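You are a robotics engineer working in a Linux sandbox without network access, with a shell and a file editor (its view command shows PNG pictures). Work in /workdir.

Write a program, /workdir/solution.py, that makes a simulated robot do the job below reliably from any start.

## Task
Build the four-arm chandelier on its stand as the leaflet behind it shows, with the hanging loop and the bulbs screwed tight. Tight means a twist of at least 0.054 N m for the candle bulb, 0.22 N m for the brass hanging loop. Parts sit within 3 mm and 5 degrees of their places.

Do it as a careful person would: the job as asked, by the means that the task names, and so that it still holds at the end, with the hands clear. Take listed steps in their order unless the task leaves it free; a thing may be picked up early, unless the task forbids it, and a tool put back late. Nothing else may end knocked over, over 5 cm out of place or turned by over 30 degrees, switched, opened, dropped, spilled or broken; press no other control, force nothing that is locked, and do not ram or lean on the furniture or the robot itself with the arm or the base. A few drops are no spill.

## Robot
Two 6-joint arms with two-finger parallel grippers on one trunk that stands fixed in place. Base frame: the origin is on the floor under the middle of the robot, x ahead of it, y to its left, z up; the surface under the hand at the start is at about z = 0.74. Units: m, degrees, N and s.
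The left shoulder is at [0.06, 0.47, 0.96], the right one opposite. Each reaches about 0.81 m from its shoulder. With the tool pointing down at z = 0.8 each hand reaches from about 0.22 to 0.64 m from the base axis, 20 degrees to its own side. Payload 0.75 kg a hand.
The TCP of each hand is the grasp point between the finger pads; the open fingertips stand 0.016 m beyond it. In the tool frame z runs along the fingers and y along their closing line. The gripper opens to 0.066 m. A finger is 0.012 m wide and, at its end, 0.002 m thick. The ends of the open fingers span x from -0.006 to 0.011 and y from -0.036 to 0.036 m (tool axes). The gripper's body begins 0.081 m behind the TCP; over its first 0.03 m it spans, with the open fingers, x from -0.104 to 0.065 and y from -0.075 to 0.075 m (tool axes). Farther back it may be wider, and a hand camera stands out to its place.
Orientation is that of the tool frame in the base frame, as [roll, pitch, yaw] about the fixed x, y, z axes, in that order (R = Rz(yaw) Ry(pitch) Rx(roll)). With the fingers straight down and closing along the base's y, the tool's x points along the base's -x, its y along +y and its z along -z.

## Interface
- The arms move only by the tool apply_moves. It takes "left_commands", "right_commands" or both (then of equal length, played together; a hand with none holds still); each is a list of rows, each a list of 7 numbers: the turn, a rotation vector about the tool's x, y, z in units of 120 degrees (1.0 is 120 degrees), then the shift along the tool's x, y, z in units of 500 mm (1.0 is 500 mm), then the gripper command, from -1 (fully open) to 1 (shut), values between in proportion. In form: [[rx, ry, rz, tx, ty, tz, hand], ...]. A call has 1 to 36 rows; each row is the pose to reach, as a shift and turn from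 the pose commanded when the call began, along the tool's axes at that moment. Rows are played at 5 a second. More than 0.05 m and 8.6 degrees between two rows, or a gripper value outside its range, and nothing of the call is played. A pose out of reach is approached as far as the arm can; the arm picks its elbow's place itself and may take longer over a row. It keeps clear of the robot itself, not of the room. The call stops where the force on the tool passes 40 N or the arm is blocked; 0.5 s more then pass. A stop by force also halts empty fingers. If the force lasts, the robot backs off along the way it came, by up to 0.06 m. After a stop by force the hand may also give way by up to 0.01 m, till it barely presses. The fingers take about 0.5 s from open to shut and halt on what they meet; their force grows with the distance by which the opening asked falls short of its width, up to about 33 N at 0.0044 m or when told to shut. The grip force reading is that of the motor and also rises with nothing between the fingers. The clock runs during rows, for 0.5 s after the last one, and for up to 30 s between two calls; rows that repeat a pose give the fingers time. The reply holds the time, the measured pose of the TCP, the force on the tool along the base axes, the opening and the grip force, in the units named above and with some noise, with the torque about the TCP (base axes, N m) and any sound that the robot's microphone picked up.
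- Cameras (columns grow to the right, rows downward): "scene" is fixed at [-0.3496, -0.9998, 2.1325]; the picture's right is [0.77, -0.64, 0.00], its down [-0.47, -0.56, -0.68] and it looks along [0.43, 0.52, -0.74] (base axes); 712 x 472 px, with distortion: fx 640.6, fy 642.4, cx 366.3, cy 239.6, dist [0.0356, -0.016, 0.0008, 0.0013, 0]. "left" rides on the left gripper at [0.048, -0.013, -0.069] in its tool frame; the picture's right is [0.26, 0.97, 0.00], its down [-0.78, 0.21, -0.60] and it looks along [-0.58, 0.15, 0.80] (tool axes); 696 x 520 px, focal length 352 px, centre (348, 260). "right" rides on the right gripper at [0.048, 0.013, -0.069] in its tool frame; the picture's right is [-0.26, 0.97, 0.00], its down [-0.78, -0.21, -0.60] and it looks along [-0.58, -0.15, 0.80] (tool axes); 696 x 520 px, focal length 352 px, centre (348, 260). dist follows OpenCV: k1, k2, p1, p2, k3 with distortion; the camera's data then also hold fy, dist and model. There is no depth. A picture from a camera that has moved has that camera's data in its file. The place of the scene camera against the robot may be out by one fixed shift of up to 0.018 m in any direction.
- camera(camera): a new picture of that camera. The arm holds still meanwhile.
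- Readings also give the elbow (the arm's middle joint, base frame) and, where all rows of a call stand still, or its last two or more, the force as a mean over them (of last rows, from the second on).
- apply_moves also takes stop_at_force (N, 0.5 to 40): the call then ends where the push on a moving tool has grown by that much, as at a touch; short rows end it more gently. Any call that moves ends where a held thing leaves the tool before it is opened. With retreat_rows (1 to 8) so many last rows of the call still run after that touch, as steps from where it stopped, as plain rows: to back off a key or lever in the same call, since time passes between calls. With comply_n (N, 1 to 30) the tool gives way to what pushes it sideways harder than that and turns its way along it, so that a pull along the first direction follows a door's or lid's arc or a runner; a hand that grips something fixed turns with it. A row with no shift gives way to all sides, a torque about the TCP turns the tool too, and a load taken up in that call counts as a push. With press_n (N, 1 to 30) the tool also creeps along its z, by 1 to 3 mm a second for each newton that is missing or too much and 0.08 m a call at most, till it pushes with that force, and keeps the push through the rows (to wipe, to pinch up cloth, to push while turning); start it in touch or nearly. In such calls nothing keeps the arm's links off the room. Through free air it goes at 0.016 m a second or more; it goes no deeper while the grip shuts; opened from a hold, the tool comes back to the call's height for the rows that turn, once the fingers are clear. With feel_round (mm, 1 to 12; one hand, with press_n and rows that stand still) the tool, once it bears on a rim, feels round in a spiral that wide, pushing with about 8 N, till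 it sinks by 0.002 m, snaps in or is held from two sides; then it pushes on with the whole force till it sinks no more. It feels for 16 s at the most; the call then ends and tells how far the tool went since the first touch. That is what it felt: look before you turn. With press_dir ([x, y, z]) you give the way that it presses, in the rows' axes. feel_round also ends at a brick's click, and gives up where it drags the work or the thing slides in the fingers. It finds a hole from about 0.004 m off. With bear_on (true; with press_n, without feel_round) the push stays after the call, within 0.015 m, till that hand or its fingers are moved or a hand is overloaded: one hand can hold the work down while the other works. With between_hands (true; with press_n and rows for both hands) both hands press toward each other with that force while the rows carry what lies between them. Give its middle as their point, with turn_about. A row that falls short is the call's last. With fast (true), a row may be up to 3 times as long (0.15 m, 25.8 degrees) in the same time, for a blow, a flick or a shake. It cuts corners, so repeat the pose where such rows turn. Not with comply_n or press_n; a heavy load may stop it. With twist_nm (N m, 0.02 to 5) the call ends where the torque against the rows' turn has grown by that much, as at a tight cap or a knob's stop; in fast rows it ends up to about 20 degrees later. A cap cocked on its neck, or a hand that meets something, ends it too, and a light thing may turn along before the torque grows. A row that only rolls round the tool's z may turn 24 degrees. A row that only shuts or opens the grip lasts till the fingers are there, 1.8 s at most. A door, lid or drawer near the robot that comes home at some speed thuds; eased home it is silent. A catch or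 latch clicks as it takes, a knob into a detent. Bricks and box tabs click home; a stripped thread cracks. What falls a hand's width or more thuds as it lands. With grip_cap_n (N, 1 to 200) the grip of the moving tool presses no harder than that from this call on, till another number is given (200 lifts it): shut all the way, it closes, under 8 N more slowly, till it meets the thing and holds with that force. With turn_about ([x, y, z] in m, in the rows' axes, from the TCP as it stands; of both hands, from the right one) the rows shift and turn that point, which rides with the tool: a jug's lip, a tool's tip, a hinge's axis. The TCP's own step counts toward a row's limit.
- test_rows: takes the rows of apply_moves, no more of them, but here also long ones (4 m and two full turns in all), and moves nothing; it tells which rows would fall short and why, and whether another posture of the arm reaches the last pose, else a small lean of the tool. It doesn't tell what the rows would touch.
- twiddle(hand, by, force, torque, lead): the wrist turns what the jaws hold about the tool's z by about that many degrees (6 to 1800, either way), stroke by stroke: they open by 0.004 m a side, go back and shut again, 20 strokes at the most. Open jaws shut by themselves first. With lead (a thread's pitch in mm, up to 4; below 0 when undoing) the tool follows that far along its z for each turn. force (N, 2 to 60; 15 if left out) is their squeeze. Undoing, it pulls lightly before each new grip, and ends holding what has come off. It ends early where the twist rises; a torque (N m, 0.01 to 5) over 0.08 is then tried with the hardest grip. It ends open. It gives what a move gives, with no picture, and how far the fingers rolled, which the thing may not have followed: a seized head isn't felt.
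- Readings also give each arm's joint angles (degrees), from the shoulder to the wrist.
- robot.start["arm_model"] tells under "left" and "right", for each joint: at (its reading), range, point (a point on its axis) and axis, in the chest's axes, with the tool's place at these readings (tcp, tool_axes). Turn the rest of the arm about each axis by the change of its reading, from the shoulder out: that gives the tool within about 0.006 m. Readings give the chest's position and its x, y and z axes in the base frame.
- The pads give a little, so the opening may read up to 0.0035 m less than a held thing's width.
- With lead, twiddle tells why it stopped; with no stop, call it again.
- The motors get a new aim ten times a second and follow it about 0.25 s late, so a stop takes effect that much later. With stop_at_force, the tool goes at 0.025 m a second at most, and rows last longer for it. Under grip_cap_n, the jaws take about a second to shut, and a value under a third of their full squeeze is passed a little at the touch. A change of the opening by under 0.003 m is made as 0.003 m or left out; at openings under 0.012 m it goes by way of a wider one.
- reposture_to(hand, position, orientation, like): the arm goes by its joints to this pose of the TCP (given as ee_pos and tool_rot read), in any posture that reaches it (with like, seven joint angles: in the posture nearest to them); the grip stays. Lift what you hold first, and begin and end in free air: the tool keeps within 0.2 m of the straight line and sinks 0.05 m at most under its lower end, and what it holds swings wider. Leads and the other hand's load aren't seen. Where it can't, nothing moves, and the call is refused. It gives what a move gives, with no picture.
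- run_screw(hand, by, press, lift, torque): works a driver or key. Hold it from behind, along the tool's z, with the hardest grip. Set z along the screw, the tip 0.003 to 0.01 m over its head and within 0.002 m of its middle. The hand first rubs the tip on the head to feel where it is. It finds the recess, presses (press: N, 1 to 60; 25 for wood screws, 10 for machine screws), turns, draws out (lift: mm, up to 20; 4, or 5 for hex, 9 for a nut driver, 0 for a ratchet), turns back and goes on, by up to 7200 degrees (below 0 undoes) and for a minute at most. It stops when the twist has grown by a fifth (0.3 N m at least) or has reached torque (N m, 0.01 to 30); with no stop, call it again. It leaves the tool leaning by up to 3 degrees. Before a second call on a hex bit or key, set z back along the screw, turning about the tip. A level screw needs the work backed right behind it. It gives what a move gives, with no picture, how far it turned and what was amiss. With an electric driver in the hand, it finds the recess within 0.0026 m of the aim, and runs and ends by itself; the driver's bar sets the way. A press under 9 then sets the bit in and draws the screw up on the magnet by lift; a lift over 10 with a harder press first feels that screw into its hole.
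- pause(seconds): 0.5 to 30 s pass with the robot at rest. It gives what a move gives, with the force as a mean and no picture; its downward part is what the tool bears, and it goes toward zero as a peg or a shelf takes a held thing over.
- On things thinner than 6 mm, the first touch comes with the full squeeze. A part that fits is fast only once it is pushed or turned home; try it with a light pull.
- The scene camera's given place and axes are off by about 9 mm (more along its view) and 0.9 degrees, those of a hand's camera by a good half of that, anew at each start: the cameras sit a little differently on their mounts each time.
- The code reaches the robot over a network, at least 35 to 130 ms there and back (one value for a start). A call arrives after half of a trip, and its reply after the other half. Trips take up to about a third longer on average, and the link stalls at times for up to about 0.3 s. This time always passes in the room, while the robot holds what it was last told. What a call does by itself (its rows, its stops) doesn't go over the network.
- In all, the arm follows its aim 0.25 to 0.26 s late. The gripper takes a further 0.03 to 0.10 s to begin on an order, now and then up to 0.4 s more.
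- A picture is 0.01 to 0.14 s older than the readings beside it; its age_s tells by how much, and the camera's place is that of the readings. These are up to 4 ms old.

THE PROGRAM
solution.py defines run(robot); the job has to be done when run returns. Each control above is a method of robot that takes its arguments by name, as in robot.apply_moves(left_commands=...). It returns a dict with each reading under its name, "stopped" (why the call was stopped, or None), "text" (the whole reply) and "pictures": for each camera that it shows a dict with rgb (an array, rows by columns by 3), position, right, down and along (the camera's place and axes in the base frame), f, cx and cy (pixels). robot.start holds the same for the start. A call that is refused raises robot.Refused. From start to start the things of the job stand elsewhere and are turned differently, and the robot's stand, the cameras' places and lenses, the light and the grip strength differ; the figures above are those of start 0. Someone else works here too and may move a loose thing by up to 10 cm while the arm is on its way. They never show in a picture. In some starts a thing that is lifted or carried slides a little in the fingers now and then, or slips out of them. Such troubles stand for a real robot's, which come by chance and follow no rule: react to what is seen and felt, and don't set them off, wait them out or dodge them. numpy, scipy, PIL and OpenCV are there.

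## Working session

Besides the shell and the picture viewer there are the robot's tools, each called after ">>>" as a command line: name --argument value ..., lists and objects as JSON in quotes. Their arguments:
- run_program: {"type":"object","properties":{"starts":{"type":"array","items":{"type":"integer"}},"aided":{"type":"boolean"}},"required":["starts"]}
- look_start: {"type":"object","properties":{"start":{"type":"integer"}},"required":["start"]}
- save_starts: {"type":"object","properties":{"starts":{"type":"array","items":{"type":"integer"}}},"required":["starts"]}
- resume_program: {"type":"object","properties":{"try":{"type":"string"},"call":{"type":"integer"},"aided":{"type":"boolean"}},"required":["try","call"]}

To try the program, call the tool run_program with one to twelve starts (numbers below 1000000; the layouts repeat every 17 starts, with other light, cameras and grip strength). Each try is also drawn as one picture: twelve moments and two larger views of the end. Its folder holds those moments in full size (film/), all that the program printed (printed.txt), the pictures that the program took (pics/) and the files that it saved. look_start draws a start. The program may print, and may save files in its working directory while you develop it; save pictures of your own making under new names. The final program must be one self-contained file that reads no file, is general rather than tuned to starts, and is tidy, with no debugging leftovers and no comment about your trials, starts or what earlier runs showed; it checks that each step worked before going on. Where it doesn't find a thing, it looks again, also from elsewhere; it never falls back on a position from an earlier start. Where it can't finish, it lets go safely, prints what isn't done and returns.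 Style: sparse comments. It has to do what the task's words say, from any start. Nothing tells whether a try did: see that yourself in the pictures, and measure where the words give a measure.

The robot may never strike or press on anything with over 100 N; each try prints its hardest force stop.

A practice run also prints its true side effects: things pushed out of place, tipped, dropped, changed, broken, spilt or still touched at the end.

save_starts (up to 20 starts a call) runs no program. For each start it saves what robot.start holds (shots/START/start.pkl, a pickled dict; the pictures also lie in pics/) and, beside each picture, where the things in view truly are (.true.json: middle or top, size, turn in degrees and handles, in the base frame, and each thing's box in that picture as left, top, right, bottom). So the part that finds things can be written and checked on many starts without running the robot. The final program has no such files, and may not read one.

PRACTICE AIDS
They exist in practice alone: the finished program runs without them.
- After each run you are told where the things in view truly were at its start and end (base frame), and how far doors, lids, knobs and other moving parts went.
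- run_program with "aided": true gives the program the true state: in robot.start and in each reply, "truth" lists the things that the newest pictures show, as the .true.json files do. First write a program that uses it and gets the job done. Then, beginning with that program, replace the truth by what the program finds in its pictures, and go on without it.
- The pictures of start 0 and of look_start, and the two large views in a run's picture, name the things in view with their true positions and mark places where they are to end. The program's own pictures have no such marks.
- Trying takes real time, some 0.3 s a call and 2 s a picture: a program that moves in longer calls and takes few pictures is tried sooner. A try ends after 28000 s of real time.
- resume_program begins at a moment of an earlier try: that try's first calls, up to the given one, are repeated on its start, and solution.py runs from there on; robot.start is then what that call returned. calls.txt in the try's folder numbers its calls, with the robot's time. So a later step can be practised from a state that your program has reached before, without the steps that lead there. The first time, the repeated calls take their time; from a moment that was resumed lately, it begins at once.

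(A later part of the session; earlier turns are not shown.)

```bash
cd /workdir/dev; wc -l s*.py dev*.py lib.py fake.py; cat s00_head.py s10_solids.py s15_parts.py s20_kin.py
```

```text
    85 s00_head.py
   201 s10_solids.py
    62 s15_parts.py
    40 s20_kin.py
    95 s30_pic.py
   336 s40_world.py
   295 s50_find.py
   141 s60_hand.py
   211 s70_plan.py
   307 s80_job.py
   344 s85_job.py
    57 shapes_dev.py
    82 devrun.py
    27 devtools.py
    26 lib.py
    89 fake.py
  2398 total
"""Assembles the four-arm chandelier with two arms and their hand cameras."""
from collections import Counter
from functools import cached_property, lru_cache, partial, reduce
from itertools import islice, product, zip_longest

import cv2
import numpy as np
from scipy import ndimage
from scipy.interpolate import CubicSpline
from scipy.optimize import minimize
from scipy.spatial import ConvexHull, cKDTree
from scipy.spatial.transform import Rotation

DEBUG = False
MM = 0.001
DEG = np.pi / 180
UP = np.array([0.0, 0.0, 1.0])


# ---------------------------------------------------------------- poses

def about_axis(k, degrees):
    R, i, j = np.zeros(np.shape(degrees) + (3, 3)), (k + 1) % 3, (k + 2) % 3
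    c, s = np.cos(np.multiply(degrees, DEG)), np.sin(np.multiply(degrees, DEG))
    R[..., k, k], R[..., i, i], R[..., j, j], R[..., j, i], R[..., i, j] = 1, c, c, s, -s
    return R


rx, ry, rz = (partial(about_axis, k) for k in range(3))


def turn(vector):
    return cv2.Rodrigues(np.asarray(vector, float))[0]


def turn_vector(R):
    return Rotation.from_matrix(R).as_rotvec()


def pose(p=(0, 0, 0), R=np.eye(3)):
    T = np.zeros(np.broadcast_shapes(np.shape(p)[:-1], R.shape[:-2]) + (4, 4))
    T[..., :3, :3], T[..., :3, 3], T[..., 3, 3] = R, p, 1
    return T


def inv(T):
    return np.linalg.inv(T)


def apply(T, points):
    return points @ T[..., :3, :3].swapaxes(-1, -2) + (T[:3, 3] if T.ndim == 2 else T[..., None, :3, 3])


def nudged(T, twist):
    """T shifted by twist[:3] and turned about its own origin by twist[3:]."""
    return pose(T[..., :3, 3] + twist[:3], turn(twist[3:]) @ T[..., :3, :3])


def shifted(T, shift):
    return pose(T[..., :3, 3] + shift, T[..., :3, :3])


def twist_between(A, B):
    return np.r_[B[:3, 3] - A[:3, 3], turn_vector(B[:3, :3] @ A[:3, :3].T)]


def norm(v):
    return np.sqrt((v * v).sum(-1))


def unit(v):
    return v / np.maximum(norm(v), 1e-12)[..., None]


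def heading(v):
    return np.arctan2(v[..., 1], v[..., 0]) / DEG


def wrap(angle, period=360.0):
    return (angle + period / 2) % period - period / 2


def lean(T):
    return np.arccos(np.clip(T[..., 2, 2], -1, 1)) / DEG


# ---------------------------------------------------------------- solids

class Solid:
    """Surface points with normals; a point with a tangent lies on a sharp edge."""

    def __init__(self):
        self.points, self.normals, self.tangents = (np.zeros((0, 3)) for _ in range(3))
        self.links = np.zeros((0, 2), int)

    def add_sheet(self, points, normals):
        ids = len(self.points) + np.arange(points[..., 0].size).reshape(points.shape[:2])
        around = np.c_[ids.ravel(), np.roll(ids, 1, 1).ravel()]
        along = np.c_[ids[1:].ravel(), ids[:-1].ravel()]
        self.links = np.vstack([self.links, around, along])
        self.add_edge(points.reshape(-1, 3), normals.reshape(-1, 3), 0)

    def add_edge(self, points, normals, tangents):
        self.points = np.vstack([self.points, points])
        self.normals = np.vstack([self.normals, np.broadcast_to(normals, points.shape)])
        self.tangents = np.vstack([self.tangents, np.broadcast_to(tangents, points.shape)])

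    @cached_property
    def corners(self):
        return np.array(list(product(*zip(self.points.min(0), self.points.max(0)))))


class Lathe(Solid):
    """A profile of (radius, height) in mm, from below outward and up, turned about z."""
    CELL, MARGIN = 0.25 * MM, 40 * MM

    def __init__(self, *strokes, at=(0, 0, 0), hidden=()):
        super().__init__()
        self.at = np.array(at) * MM
        curves = [self.curve(np.array(s, float) * MM) for s in strokes]
        self.outline = np.vstack([c[0] for c in curves])
        for k, (line, normal) in enumerate(curves):
            if np.ptp(line[:, 1]) > 0.5 * MM and line[:, 0].max() > 0:
                ring = self.ring(48)
                self.add_sheet(self.spun(line, ring) + self.at, self.spun(normal, ring))
            following = curves[(k + 1) % len(curves)][1][0]
            if line[-1, 0] > MM and normal[-1] @ following < 0.9 and k not in hidden:
                ring = self.ring(int(line[-1, 0] * 6500) + 16)
                self.add_edge(self.spun(line[-1:], ring)[0] + self.at,
                              self.spun(unit(normal[-1:] + following), ring)[0], np.cross(UP, ring))
        self.table = None

    @staticmethod
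    def curve(knots):
        s = np.r_[0, np.cumsum(norm(np.diff(knots, axis=0)))]
        t = np.linspace(0, s[-1], int(s[-1] / MM) + 2)
        spline = CubicSpline(s, knots)
        return spline(t), unit(spline(t, 1))[:, ::-1] * [1, -1]

    @staticmethod
    def ring(count):
        a = np.arange(count) * 2 * np.pi / count
        return np.c_[np.cos(a), np.sin(a), 0 * a]

    @staticmethod
    def spun(line, ring):
        return line[:, None, :1] * ring + line[:, None, 1:] * UP

    def distance(self, X):
        if self.table is None:
            self.low = np.array([self.outline[:, 0].max(), 0]) * -1 + [0, self.outline[:, 1].min()] - self.MARGIN
            size = ((self.outline.max(0) + self.MARGIN - self.low) / self.CELL).astype(int)
            inside = np.zeros(size[::-1], np.uint8)
            for mirror in (1, -1):
                corners = (self.outline * [mirror, 1] - self.low) / self.CELL
                cv2.fillPoly(inside, [np.round(corners).astype(np.int32)], 1)
            outer, inner = (cv2.distanceTransform(m, cv2.DIST_L2, 5) for m in (1 - inside, inside))
            self.table = (outer - inner + 0.5).T * self.CELL
        X = X - self.at
        return lookup(self.table, self.low, self.CELL, np.hypot(X[..., 0], X[..., 1]), X[..., 2])


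class Tube(Solid):
    """A round bar bent through (x, z) points in mm."""
    CELL, MARGIN = 0.5 * MM, 40 * MM

    def __init__(self, knots, radius):
        super().__init__()
        self.radius = radius * MM
        self.line, across = Lathe.curve(np.array(knots, float) * MM)
        ring = Lathe.ring(20)
        normals = np.insert(across, 1, 0, 1)[:, None] * ring[:, :1] + ring[:, 1:2] * [0, 1, 0]
        self.add_sheet(np.insert(self.line, 1, 0, 1)[:, None] + normals * self.radius, normals)
        self.table = None

    def distance(self, X):
        if self.table is None:
            self.low = self.line.min(0) - self.MARGIN
            size = ((self.line.max(0) + self.MARGIN - self.low) / self.CELL).astype(int)
            grid = np.indices(size).transpose(1, 2, 0) * self.CELL + self.low
            self.table = cKDTree(self.line).query(grid)[0]
        return np.hypot(lookup(self.table, self.low, self.CELL, X[..., 0], X[..., 2]), X[..., 1]) - self.radius


class Box(Solid):
    """A box between two corners in mm; a flat one is only an outline drawn on a surface."""

    def __init__(self, low, high, yaw=0.0, step=1.0, hollow=False):
        super().__init__()
        low, high = np.array(low) * MM, np.array(high) * MM
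        self.middle, self.half, self.R = (low + high) / 2, (high - low) / 2, rz(yaw)
        self.flat = self.half[2] == 0
        for axis in range(2 if self.flat else 3):
            count = int(2 * self.half[axis] / (step * MM)) + 1
            along = ((np.arange(count) + 0.5) / count * 2 - 1)[:, None] * self.half * np.eye(3)[axis]
            for signs in ((1, 1), (-1, 1), (1, -1), (-1, -1))[:2 if self.flat else 4]:
                side = np.insert(signs, axis, 0)
                normal = unit(side * [1.0, 1.0, 0.0 if self.flat else 1.0]) * (-1 if hollow else 1)
                self.add_edge((self.middle + side * self.half + along) @ self.R.T, self.R @ normal, self.R[:, axis])

    def distance(self, X):
        if self.flat:
            return np.ones(X.shape[:-1])
        d = np.abs(X @ self.R - self.middle) - self.half
        return norm(np.maximum(d, 0)) + np.minimum(d.max(-1), 0)


class Wedge(Solid):
    """A tapering bar between two rectangles (x0, x1, y0, y1, z) in mm; only its outline shows."""

    def __init__(self, *ends):
        super().__init__()
        base, tip = (np.array([(a, c, z), (b, c, z), (b, d, z), (a, d, z)]) * MM for a, b, c, d, z in ends)
        rims = [np.linspace(c, np.roll(c, -1, 0), 6).transpose(1, 0, 2).reshape(-1, 3) for c in (base, tip)]
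        faces = unit(np.cross(np.roll(base, -1, 0) - base, tip - base)).repeat(6, 0)
        self.add_sheet(np.vstack([np.linspace(*rims, 24), [rims[1]]]), np.vstack([[faces] * 24, [faces * 0 + UP]]))

    def distance(self, X):
        return np.ones(X.shape[:-1])


def lookup(table, low, cell, a, b):
    i, j = (a - low[0]) / cell, (b - low[1]) / cell
    ic, jc = np.clip(i, 0, table.shape[0] - 1), np.clip(j, 0, table.shape[1] - 1)
    near = table[(ic + 0.5).astype(int), (jc + 0.5).astype(int)]
    beyond = np.hypot(i - ic, j - jc) * cell
    return np.where(beyond > 0, np.hypot(near, beyond), near)


def farthest(points, count):
    """So many of the points, spread evenly."""
    chosen, gaps = [], norm(points - points.mean(0)) + 1
    for _ in range(count):
        chosen.append(gaps.argmax())
        gaps = np.minimum(gaps, norm(points - points[chosen[-1]]))
    return points[chosen]


class Shape:
    def __init__(self, *solids):
        self.solids = solids
        self.points, self.normals, self.tangents = (
            np.vstack([getattr(s, name) for s in solids]) for name in ("points", "normals", "tangents"))
        starts = np.cumsum([0] + [len(s.points) for s in solids])
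        self.links = np.vstack([s.links + k for s, k in zip(solids, starts)])
        self.sharp = np.flatnonzero(norm(self.tangents) > 0)
        self.low, self.high = self.points.min(0), self.points.max(0)
        self.middle = (self.low + self.high) / 2
        self.reach = norm(self.points - self.middle).max()

    def distance(self, X):
        return np.min([s.distance(X) for s in self.solids], axis=0)

    @cached_property
    def skin(self):
        """Points about 3 mm apart all over the surface."""
        sheets = []
        for solid in self.solids:
            box = zip(solid.points.min(0) - 2 * MM, solid.points.max(0) + 3 * MM)
            X = np.mgrid[tuple(slice(a, b, 3 * MM) for a, b in box)].reshape(3, -1).T
            X = X[np.abs(solid.distance(X)) < 1.7 * MM]
            slope = np.transpose([solid.distance(X + d) - solid.distance(X - d) for d in np.eye(3) * 0.6 * MM])
            sheets.append(X - unit(slope) * solid.distance(X)[:, None])
        return np.vstack(sheets)

    @cached_property
    def hull(self):
        return farthest(self.points[ConvexHull(self.points).vertices], 150)

    @cached_property
    def studs(self):
        return farthest(self.skin, 50)

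    def contour(self, eye):
        """Points of the outline and of sharp edges as seen from eye, with normals across the view."""
        facing = ((eye - self.points) * self.normals).sum(1)
        i, j = self.links[facing[self.links[:, 0]] * facing[self.links[:, 1]] < 0].T
        w = (facing[i] / (facing[i] - facing[j]))[:, None]
        smooth = self.points[i] * (1 - w) + self.points[j] * w
        across = np.cross(self.tangents[self.sharp], unit(eye - self.points[self.sharp]))
        clear = norm(across) > 0.3
        k, across = self.sharp[clear], unit(across[clear])
        across *= np.where((across * self.normals[k]).sum(1) < 0, -1, 1)[:, None]
        return (np.vstack([smooth, self.points[k]]),
                np.vstack([unit(self.normals[i] * (1 - w) + self.normals[j] * w), across]))



# ---------------------------------------------------------------- the parts, in mm, each standing on z = 0

def chain(*corners):
    return list(zip(corners, corners[1:]))


def post(radius, height, at):
    return Lathe(*chain((0, 0), (radius, 0), (radius, height), (0, height)), at=at)


def bush(inner, outer, height, at=(0, 0, 0)):
    return Lathe(*chain((inner, 0), (outer, 0), (outer, height), (inner, height), (inner, 0)), at=at)


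COLUMNS = (-112.5, -37.5, 37.5, 112.5)
SHAPES = {
    "tray": Shape(
        Box((-159, -390, -12), (159, 390, 0), step=3),
        *[Box((x - 10.5, 343, 0), (x + 10.5, 377, 17)) for x in COLUMNS],
        *[post(4.6, 7, (x, 185, 0)) for x in COLUMNS],
        *[post(9.4, 10.2, (x, -265, 0)) for x in COLUMNS],
        *[bush(7.6, 18, 14.5, (x, -335.3, 0)) for x in COLUMNS]),
    "body": Shape(
        Lathe(*chain((0, 0), (76, 0), (76, 14)), [(76, 14), (75, 16.7), (72.5, 17.7)],
              *chain((72.5, 17.7), (17.4, 17.7), (11, 35.5)), [(11, 35.5), (30, 45.5), (46.1, 62.7)],
              *chain((46.1, 62.7), (46.1, 87.3), (4.9, 87.3), (4.9, 191), (3, 193), (0, 193)), hidden=(0, 3, 4, 7, 8)),
        *[Box((20, -4.05, 87.3), (38.1, 4.05, 87.3), yaw, hollow=True) for yaw in (0, 90, 180, 270)]),
    "arm": Shape(
        Box((-9, -4.2, 0), (9, 4.2, 23.3)),
        Tube([(3.9, 22), (4.5, 30.1), (8, 40.1), (20.6, 48.4), (32.4, 42.8), (41, 29.9), (48.6, 14.8),
              (63.1, 4.2), (78.5, 6), (89.6, 18), (91.1, 37)], 3.8),
        Lathe(*chain((0, 36.5), (14.2, 36.5), (14.2, 38.4), (9.2, 38.4), (9.2, 80), (8.2, 83.4), (7.5, 83.4),
                     (7.5, 65), (0, 65)), at=(91.1, 0, 0), hidden=(3, 4, 7))),
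    "plate": Shape(Lathe(*chain((5.3, 0), (26.4, 0), (26.4, 7.5)), [(26.4, 7.5), (16, 10.3), (5.3, 12)],
                         [(5.3, 12), (5.3, 0)])),
    "baluster": Shape(Lathe([(5, 0), (9, 0)], [(9, 0), (17.4, 7), (22.8, 18), (21.2, 29), (15.3, 42), (10.4, 52)],
                            *chain((10.4, 52), (5, 52), (5, 0)))),
    "bead": Shape(Lathe([(5, 0), (8.2, 0)], [(8.2, 0), (14.1, 6), (16.85, 15), (14.1, 24), (8.2, 30)],
                        *chain((8.2, 30), (5, 30), (5, 0)), hidden=(0, 1))),
    "loop": Shape(
        Lathe(*chain((0, 0), (13.1, 0), (13.1, 13)), [(13.1, 13), (8.9, 16.7), (0, 18)], hidden=(1,)),
        Tube([(14.8 * np.sin(a), 32.3 - 14.8 * np.cos(a)) for a in np.linspace(0, 2 * np.pi, 13)], 3.6)),
    "pan": Shape(Lathe(*chain((10, 0), (14.1, 0), (27, 6.4), (27, 15), (25.4, 15), (25.4, 6.6), (10, 1.8), (10, 0)),
                       hidden=(0,))),
    "sleeve": Shape(bush(10.1, 13.55, 40)),
    "bulb": Shape(Lathe(*chain((0, 0), (6.6, 0), (6.6, 18.4), (7.9, 18.4)),
                        [(7.9, 18.4), (11.4, 29), (16.3, 41), (17.8, 54), (15.6, 68), (11, 81), (5.3, 91), (0, 96.8)],
                        hidden=(1,))),
}
FINGERTIP = Shape(Wedge((-8.7, 12.9, 1.55, 10.1, -6), (-1.5, 8.3, -0.25, 1.25, 15.8)))
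LEAFLET = Box((0, -210, 0), (100, 210, 295), step=50)
TABLE, TRAY = 0.740, 0.752
COUNTS = {"body": 1, "arm": 4, "plate": 1, "baluster": 1, "bead": 1, "loop": 1, "pan": 4, "sleeve": 4, "bulb": 4}
SYMMETRY = {"body": 90, "arm": 360, "loop": 180}
PAINT = {"body": "body", "arm": "arm", "plate": "brass", "baluster": "teal", "bead": "amber", "loop": "brass",
         "pan": "brass", "sleeve": "ivory", "bulb": "white"}
CORE = {"body": (0, 0, 70), "arm": (91.1, 0, 55), "plate": (12, 0, 8), "baluster": (0, 0, 22), "bead": (0, 0, 15),
        "loop": (0, 0, 9), "pan": (18, 0, 7), "sleeve": (0, 0, 20), "bulb": (0, 0, 55)}
LYING = {"body": [], "arm": [rx(90), rx(-90)], "plate": [rx(180)], "baluster": [rx(90)], "bead": [rx(90)],
         "loop": [rx(100)], "pan": [rx(180)], "sleeve": [rx(90)], "bulb": [rx(80)]}

# ---------------------------------------------------------------- the arm's geometry

SHOULDER = {"left": np.array([0.06, 0.47, 0.96]), "right": np.array([0.06, -0.47, 0.96])}
MIRROR = {"left": -1.0, "right": 1.0}
UPPER_ARM, FOREARM, HAND = np.array([0.0595, 0.0, 0.3]), 0.3, 0.1997
DOWN = np.diag([-1.0, 1.0, -1.0])
OPEN = 0.066
JOINTS = np.array([[-100, -60, 21, -150, 20, -162], [140, 66, 141, 150, 122, 162]])


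def elbow(side, q):
    return SHOULDER[side] + rz(MIRROR[side] * q[..., 0]) @ ry(q[..., 1]) @ UPPER_ARM


def forward(side, q):
    m = MIRROR[side]
    fore = rz(m * q[..., 0]) @ ry(q[..., 1] + q[..., 2])
    R = fore @ rz(m * q[..., 3]) @ ry(q[..., 4]) @ rz(m * q[..., 5])
    return pose(elbow(side, q) + fore[..., 2] * FOREARM + R[..., 2] * HAND, R)


def inverse(side, T):
    """Joint angles for poses of the tool; out of reach, those of the stretched arm."""
    m, upper = MIRROR[side], norm(UPPER_ARM)
    wrist = T[..., :3, 3] - T[..., :3, 2] * HAND - SHOULDER[side]
    cosine = np.clip((norm(wrist) ** 2 - upper ** 2 - FOREARM ** 2) / (2 * upper * FOREARM), -1, 1)
    bend, crank, swing = np.arccos(cosine), np.arctan2(UPPER_ARM[0], UPPER_ARM[2]), heading(wrist)
    pitch = (np.arctan2(norm(wrist[..., :2]), wrist[..., 2]) - crank
             - np.arctan2(FOREARM * np.sin(bend), upper + FOREARM * cosine)) / DEG
    bend = (bend + crank) / DEG
    M = (rz(swing) @ ry(pitch + bend)).swapaxes(-1, -2) @ T[..., :3, :3]
    return np.stack([m * swing, pitch, bend, m * heading(M[..., 2]), lean(M), m * heading(M[..., 2, :2] * [-1, 1])], -1)


def strain(q):
    """How awkward postures are; infinite beyond the joints' ranges."""
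    slack = np.minimum(q - JOINTS[0], JOINTS[1] - q)
    cost = (np.clip(1 - slack / [20, 6, 20, 70, 18, 30], 0, 1) ** 2).sum(-1)
    return np.where(slack.min(-1) < 0, np.inf, cost)
```

```bash
cd /workdir/dev; cat s60_hand.py s70_plan.py
```

```text
# ---------------------------------------------------------------- moving a hand

class Trouble(Exception):
    """A step did not go as it should."""


def floats(values):
    return np.asarray(values, float).tolist()


def gripper_balls():
    """Balls (x, y, z, radius) round the shut gripper, and the side to which each goes as it opens."""
    balls = []
    for back, count in ((1, 4), (4.5, 4), (9, 4), (15, 3), (23, 3), (34, 3), (48, 3), (65, 3), (84, 3)):
        half, margin = min(1.3 + 0.41 * back, 24) / 2, 0.4 + 0.04 * back
        front = min(8.3 + 0.21 * back + 0.5 * max(back - 35, 0), 30)
        for x, side in product(np.linspace(half - min(1.5 + 0.33 * back, 26), front - half, count), (1, -1)):
            balls.append((x, side * (half + margin - 0.4), 16 - back, half + margin, side))
    balls += [(x, y, -98, 20, 0) for x in (-10, 10) for y in range(-63, 64, 21)]
    balls += [(55, y, -80, 30, 0) for y in (-15, 15)] + [(x, 0, -130, 34, 0) for x in (-80, -40)]
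    balls += [(0, 0, z, 46, 0) for z in (-135, -168, -200)]
    balls = np.array(balls)
    return balls[:, :3] * MM, balls[:, 3] * MM, balls[:, 4]


BALLS, RADII, SIDES = gripper_balls()


def opened(width):
    return BALLS + np.multiply.outer(width, np.outer(SIDES, [0, 0.5, 0]))


def gripper_distance(X, width):
    bulk = (norm(X - centre) - radius for centre, radius in zip(BALLS[SIDES == 0], RADII[SIDES == 0]))
    return reduce(np.minimum, bulk, np.maximum(finger_distance(X, width), -0.1 - X[..., 2]))


class Hand(Limb):
    """Friction holds a joint until its command leads by lead[0] (going down in angle) or lead[1] (going up)."""
    GIVE = np.array([0.05, 0.08, 0.15, 0.2, 0.2, 0.2])
    LEARN = np.array([0.5, 0.8, 0.5, 0.3, 0.4, 0.3])

    def __init__(self, robot, belief, side):
        super().__init__(belief, side)
        self.robot, self.asked, self.cast = robot, OPEN, np.zeros(2)
        self.load, self.load_width, self.partner = None, 0.0, None
        self.lead = np.array([[-0.13, -2.25, -0.75, -0.05, -0.15, -0.1], [0.13, -0.15, -0.1, 0.05, 0.15, 0.1]])
        self.take(robot.start)
        self.command, self.exact = forward(side, self.q + self.lead.mean(0)), False

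    def take(self, reply):
        R = Rotation.from_euler("xyz", reply[self.side + "_tool_rot"], degrees=True).as_matrix()
        self.q = inverse(self.side, pose(reply[self.side + "_ee_pos"], R))
        self.width, self.text = reply[self.side + "_width"], reply["text"]
        self.twist = -np.dot(reply[self.side + "_wrist_torque"], R[:, 2])
        return reply

    def anchor(self):
        """Makes the commanded pose known again; for free air."""
        q = self.q + self.lead.mean(0)
        T = forward(self.side, q)
        angles = Rotation.from_matrix(T[:3, :3]).as_euler("xyz", degrees=True)
        try:
            self.take(self.robot.reposture_to(hand=self.side, position=floats(T[:3, 3]), orientation=floats(angles),
                                              like=floats(np.insert(q, 2, 0))))
        except self.robot.Refused:
            return
        self.command, self.exact = T, True

    def play(self, poses, **options):
        """Commands a series of poses; False if the robot stopped before their end."""
        steps = []
        for last, T in zip([self.command] + poses, poses):
            span = twist_between(last, T)
            rolls = np.allclose(last[:3, 2:], T[:3, 2:])
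            count = int(max(norm(span[:3]) / 0.048, norm(span[3:]) / DEG / (23.5 if rolls else 8.3))) + 1
            steps += [nudged(last, span * (k + 1) / count) for k in range(count)]
        while steps:
            rows = [floats([*turn_vector(T[:3, :3]) / DEG / 120, *T[:3, 3] / 0.5, 1 - 2 * self.asked / OPEN])
                    for T in inv(self.command) @ steps[:36]]
            reply = self.take(self.robot.apply_moves(**{self.side + "_commands": rows}, **options))
            self.command, steps = steps[:36][-1], steps[36:]
            if reply["stopped"] or "as far as the arm can" in reply["text"]:
                offset = 0 if "now the measured one" in reply["text"] else self.lead.mean(0)
                self.command, self.exact = forward(self.side, self.q + offset), False
                return False
        return True

    def follow(self, path, learn=True, **options):
        """Runs through joint angles so that the joints, not their commands, arrive."""
        way, commands = np.zeros(6), []
        for previous, q in zip([self.q, *path], path):
            way = np.clip(way + (q - previous) / self.GIVE, -1, 1)
            commands.append(q + self.lead.mean(0) + way * (self.lead[1] - self.lead[0]) / 2)
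        done = self.play([forward(self.side, q) for q in commands + commands[-1:]], **options)
        if done and learn:
            miss = np.clip(path[-1] - self.q, -0.4, 0.4)
            self.lead += miss * np.array([1 - way, 1 + way]).clip(0.5, 2) / 2 * self.LEARN
        return done

    def slide(self, T, step=0.008, **options):
        start = self.pose()
        span = twist_between(start, T)
        count = int(max(norm(span[:3]) / step, norm(span[3:]) / DEG / 4)) + 1
        return self.follow([self.joints_for(nudged(start, span * (k + 1) / count)) for k in range(count)], **options)

    def settle(self, T, tolerance, step=0.008):
        for _ in range(4):
            if not self.slide(T, step):
                raise Trouble("the hand was stopped")
            miss = twist_between(self.pose(), T)[:3]
            note("     settle", miss * 1000, "q", self.joints_for(T) - self.q + 0j)
            if norm(miss * [1, 1, 0.5]) < tolerance:
                break
        return norm(miss)

    def roll(self, angle, step=23.0, rest=0, **options):
        """Turns the last joint alone."""
        count, command = int(abs(angle) / step) + 1, self.command
        before = self.q[5]
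        done = self.play([command @ pose(R=rz(angle * min((k + 1) / count, 1))) for k in range(count + rest)], **options)
        if not done and "now the measured one" not in self.text:
            self.command = command @ pose(R=rz(MIRROR[self.side] * (self.q[5] - before)))
        return done

    def jaws(self, width, **options):
        self.asked = float(np.clip(width, 0, OPEN))
        self.play([self.command] * 2, **options)

    def look(self):
        return View(self, self.robot.camera(camera=self.side)["pictures"][self.side])

    def balls(self, q, width, load=None):
        """Centres and radii of balls round the gripper, the forearm and a load."""
        T, joint = self.pose(q), elbow(self.side, q)[..., None, :]
        X = apply(T, opened(width))
        forearm = joint + (X[..., -1:, :] - joint) * np.linspace(0.2, 0.8, 4)[:, None]
        studs = apply(T, apply(load.value, load.shape.studs) if load else np.zeros((0, 3)))
        return np.concatenate([X, forearm, studs], -2), np.r_[RADII, [0.046] * 4, [2 * MM] * studs.shape[-2]]


# ---------------------------------------------------------------- planning

SPARE, LIFT, HOVER = 10 * MM, 28 * MM, 20 * MM
SOCKET = np.array([91.1 * MM, 0, 0])
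SCREWS = {"loop": 1.5 * MM, "bulb": 2.8 * MM}
# The point gripped, the turns about z and tilts of the tool, how far beyond the TCP the point lies, and the width.
SITES = {
    "body": [((0, 0, 104), (0,), range(-60, 61, 15), 8, 9.8)],
    "arm": [((91.1, 0, 62), (60, 90, 120, 240, 270, 300), range(-90, 91, 15), 4, 18.4),
            ((7, 0, 38), (0, 180), range(-90, 91, 15), 7, 7.6), ((20, 0, 48), (0, 180), range(-90, 91, 15), 5, 7.6),
            ((0, 0, 12), (90, 270), (-105, -90, -75, 75, 90, 105), 11, 18)],
    "plate": [((0, 0, 6.4), (0,), range(-45, 46, 15), 11, 52.8), ((0, 0, 3), (0,), range(135, 226, 15), 11, 52.8)],
    "baluster": [((0, 0, 20), (0,), range(-165, 181, 15), 4, 45.8)],
    "bead": [((0, 0, 15), (0,), range(-90, 91, 15), 6, 33.7)],
    "loop": [((0, 0, 40), (0,), range(-60, 61, 15), 3, 7.2), ((0, 0, 32.3), (90,), range(-105, 106, 15), 11, 36.8),
             ((0, 0, 7), (0, 45, 90, 135), range(-90, 91, 15), 10, 26.2)],
    "pan": [((0, 0, 9), (0,), range(-60, 61, 15), 10, 54), ((0, 0, 8.5), (0,), range(135, 226, 15), 11, 54)],
    "sleeve": [((0, 0, 27), (0,), range(-90, 91, 15), 7, 27.1), ((0, 0, 19), (0,), (-75, -60, -45, 45, 60, 75), 10, 27.1),
               ((0, 0, 35), (0,), range(-75, 76, 15), 10, 27.1)],
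    "bulb": [((0, 0, 53), (0,), range(-105, 106, 15), 3, 35.6)],
}


@lru_cache(None)
def grips(kind):
    """Poses of the tool in the part's frame, and the part's width at each."""
    holds, widths = [], []
    for point, yaws, tilts, depth, width in SITES[kind]:
        for yaw, tilt in product(yaws, tilts):
            higher = 2.2 * abs(np.sin(2 * tilt * DEG)) * np.sign(90 - tilt) * (kind in ("plate", "pan"))
            aside = 0 if kind in SCREWS and tilt == 0 else 3.2
            holds.append(pose((point + UP * higher) * MM, rz(yaw) @ ry(tilt) @ DOWN) @ pose((-aside * MM, 0, -depth * MM)))
            widths.append(width * MM)
    return np.array(holds), np.array(widths)


@lru_cache(None)
def twins(kind):
    """The turns that leave a part as it was."""
    turns = pose(R=rz(np.arange(0, 360, {"arm": 360, "loop": 180}.get(kind, 15))))
    if kind in ("sleeve", "bead"):
        return np.vstack([turns, turns @ pose(UP * SHAPES[kind].high[2], DOWN)])
    return turns


def levelled(kind, T):
    """A round part's pose, turned about its axis till its y is level."""
    return T if kind in ("arm", "loop") else T @ pose(R=rz(heading(T[2, :2])))


def unease(kind, holds):
    """How ill holds suit the fitting of a part."""
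    tilt = lean(holds @ pose(R=DOWN))
    if kind in ("sleeve", "bead"):
        tilt = np.minimum(tilt, 180 - tilt)
    tip = apply(holds, np.array([[0, 0, 6 * MM]]))[:, 0]
    if kind == "arm":
        across = np.abs(holds[:, 1, 1])
        return np.where((norm(tip[:, :2] - SOCKET[:2]) < 0.012) & (tilt < 50), (tilt / 30) ** 2 + 2 * across ** 2, np.inf)
    if kind in SCREWS:
        flat = kind == "bulb" or (np.abs(holds[:, 1, 1]) > 0.9) & (tip[:, 2] > 0.025)
        return np.where((tilt < 20) & flat, (tilt / 10) ** 2, np.inf)
    return np.where(tilt < 95, (tilt / 45) ** 2, np.inf)


def backed(T, distance):
    return T @ pose((0, 0, -distance))


def spun(T, point, angle):
    """T turned about the upright through a point."""
    return pose(point) @ pose(R=rz(angle)) @ pose(-point) @ T


class Place:
    """Where a part comes to rest in the frame of a thing, and how far above that its guide begins."""

    def __init__(self, parent, T, entry=0.0, final=False):
        self.parent, self.T, self.entry, self.final = parent, T, entry, final

    def pose(self):
        return self.parent.pose() @ self.T


class Room:
    """What a hand has to keep clear of. It may come close to the ground and to the snug things."""

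    def __init__(self, world, hand, without=(), snug=None, ghosts=(), partner=False):
        self.hand, self.items, self.floor = hand, [], snug is not None
        for thing in world.things(hand.load, *without):
            self.add(thing.shape.solids, thing.pose(), self.floor and (thing in snug or thing is world.tray))
        for kind, T in ghosts:
            self.add(SHAPES[kind].solids, T)
        if world.leaflet is not None:
            self.add([LEAFLET], world.leaflet)
        if partner:
            other = hand.partner
            X, radii = other.balls(other.q, other.width)
            back, width, arm = inv(other.pose()), other.width, X[-4:]
            self.items.append((lambda Y: np.minimum(gripper_distance(apply(back, Y), width),
                                                    norm(Y[:, None] - arm).min(1) - 0.05) - 4 * MM,
                               X.min(0) - 0.05, X.max(0) + 0.05, False))

    def add(self, solids, T, snug=False):
        for solid in solids:
            if not getattr(solid, "flat", False):
                corners = apply(T, solid.corners)
                self.items.append((placed(solid, T), corners.min(0), corners.max(0), snug))

    def gap(self, X, radii):
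        """For each set of balls, the least distance to anything, up to 25 mm."""
        shape, radii = X.shape[:-1], np.broadcast_to(radii, X.shape[:-1]).ravel()
        X = X.reshape(-1, 3)
        low, high = (np.ascontiguousarray(X.T) + sign * (radii + 0.025) for sign in (-1, 1))
        gaps = np.minimum(X[:, 2] - radii - TABLE, 0.025)
        if self.floor:
            gaps[gaps > 0] = 0.025
        for distance, a, b, snug in self.items:
            k = np.flatnonzero((high[1] > a[1]) & (low[1] < b[1]) & (low[2] < b[2]) & (high[0] > a[0]) & (low[0] < b[0]))
            if len(k):
                d = distance(X[k]) - radii[k]
                gaps[k] = np.minimum(gaps[k], np.where(snug & (d > 0), 1, d))
        return gaps.reshape(shape).min(-1)

    def effort(self, stages, width, cost=0.0, collide=True):
        """Adds to cost how awkward and how tight it is to take the tool through the stages."""
        joints = [self.hand.joints_for(T) for T in stages]
        cost = cost + np.max([strain(q) for q in joints], axis=0)
        width, tight = np.broadcast_to(np.minimum(width, OPEN), cost.shape), np.zeros(cost.shape)
        for q in joints if collide else []:
            left = np.isfinite(cost + tight)
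            for k in np.array_split(np.flatnonzero(left), left.sum() // 600 + 1):
                gap = self.gap(*self.hand.balls(q.reshape(-1, 6)[k], width.ravel()[k]))
                tight.flat[k] = np.maximum(tight.flat[k], np.where(gap > 0, 2 * (1 - ramp(gap, 0, 0.012)) ** 2, np.inf))
        return cost + tight

    def takes(self, kind, holds, widths, T, collide=True):
        """Costs and poses of the tool for picking a part up, by hold and by twin."""
        G = T[..., None, None, :, :] @ twins(kind) @ holds[:, None]
        slope = lean(G @ pose(R=DOWN))
        cost = np.where(slope < 80, (slope / 60) ** 2, np.inf) + 3 * G[..., 2, 1] ** 2
        stages = [G, backed(G, 0.022), backed(G, 0.045), shifted(G, UP * LIFT)]
        return self.effort(stages, widths[:, None] + SPARE, cost, collide), G

    def puts(self, kind, holds, widths, places, collide=True):
        """Costs of putting a part down by hold and by way, and the ways as (place, twin, drop)."""
        turns = twins("pan" if kind == "loop" and lean(places[0].T) < 5 else kind)
        falls = kind not in ("arm", *SCREWS)
        ways = [(place, turn, drop) for place in places for turn in turns
                for drop in ((0, 0.012, 0.024) if falls and place.entry > 0.03 else (0,))]
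        rests = {place: place.pose() for place in places}
        T = np.array([shifted(rests[place] @ turn, UP * drop) for place, turn, drop in ways])
        rise, drops = np.array([(place.entry + HOVER - drop, drop) for place, _, drop in ways]).T
        P = T @ holds[:, None]
        stages = [P, backed(P, 0.025), shifted(P, UP * rise[:, None] / 2), shifted(P, UP * rise[:, None])]
        cost = 30 * drops + np.where(lean(P @ pose(R=DOWN)) < 95, 0, np.inf)
        if places[0].final:
            cost = cost + unease(kind, holds)[:, None]
            if kind in SCREWS:
                stages += [spun(P, T[:, :3, 3], -angle) for angle in range(30, 241, 30)]
        return self.effort(stages, widths[:, None] + SPARE, cost, collide), ways

    def route(self, goal):
        """Joint angles along a curve to the goal that keeps its distance from everything."""
        hand, rng, t = self.hand, np.random.default_rng(0), np.linspace(0, 1, 41)[:, None]
        start, width, best = hand.q, hand.width if hand.load else max(hand.width, hand.asked), (np.inf, None)
        straight = start + (goal - start) * t * t * (3 - 2 * t)
        low, high = np.minimum(JOINTS[0], start), np.maximum(JOINTS[1], start)
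        for size in (0, 6, 12, 20, 30, 42, 20, 30):
            bends = rng.normal(size=(2, 14 if size else 1, 1, 6)) * [0.45, 0.45, 0.6, 0.4, 0.5, 0.4] + [0, -1, 0.5, 0, 0.4, 0]
            paths = np.clip(straight + size * 3 * t * (1 - t) * ((1 - t) * bends[0] + t * bends[1]), low, high)
            X, radii = hand.balls(paths, width, hand.load)
            gaps = self.gap(X, radii)
            gone = np.cumsum(norm(np.diff(X, axis=1, prepend=X[:, :1]))[..., :8].mean(-1), axis=1)
            wanted = np.minimum(gaps[:, :1] - MM + 0.15 * gone, gaps[:, -1:] - MM + 0.15 * (gone[:, -1:] - gone))
            short = (np.minimum(wanted, 0.02) - gaps).max(1).clip(0)
            touches = gaps.min(1) < np.minimum(gaps[:, [0, -1]].min(1), 4 * MM) - MM
            cost = np.where(touches, np.inf, gone[:, -1] + 60 * short)
            best = min(best, (cost.min(), paths[cost.argmin()]), key=lambda entry: entry[0])
            if np.isfinite(cost.min()) and short[cost.argmin()] == 0:
                break
        if best[1] is None:
            raise Trouble("there is no free way")
        return paced(hand, best[1])


def paced(hand, path):
    """The path in rows that start and end gently."""
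    T = hand.pose(path)
    turns = norm(turn_vector(T[1:, :3, :3] @ T[:-1, :3, :3].swapaxes(1, 2))) / DEG
    rows = np.max([norm(np.diff(T[:, :3, 3], axis=0)) / (0.03 if hand.load else 0.04), turns / 7.5,
                   np.abs(np.diff(path, axis=0)).max(1) / 8], axis=0)
    marks = np.r_[0, np.cumsum(rows + 1e-6)]
    count = int(marks[-1]) + 3
    paces = np.minimum(np.minimum(np.arange(1, count + 1), np.arange(count, 0, -1)) / 2.5, 1)
    return np.transpose([np.interp(np.cumsum(paces) / paces.sum() * marks[-1], marks, q) for q in path.T])


def passes(kind, holds, widths, wanted):
    """Costs of taking a part out of the other hand by its hold, by grip and by twin, and the grips."""
    takers, spans = grips(kind)
    G = twins(kind) @ takers[:, None]
    costs = np.full((len(holds), *G.shape[:2]), np.inf)
    k = np.flatnonzero(np.isfinite(wanted))
    X = np.concatenate([apply(backed(G[k], back), opened(np.minimum(spans[k, None] + SPARE, OPEN))) for back in (0, 0.025)], -2)
    for cost, hold, width in zip(costs, holds, widths):
        gap = (gripper_distance(apply(inv(hold), X), width + SPARE) - np.tile(RADII, 2)).min(-1)
        cost[k] = wanted[k, None] + np.where(gap > 4 * MM, 3 * (1 - ramp(gap, 0, 0.03)) ** 2, np.inf)
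    return costs, G
```

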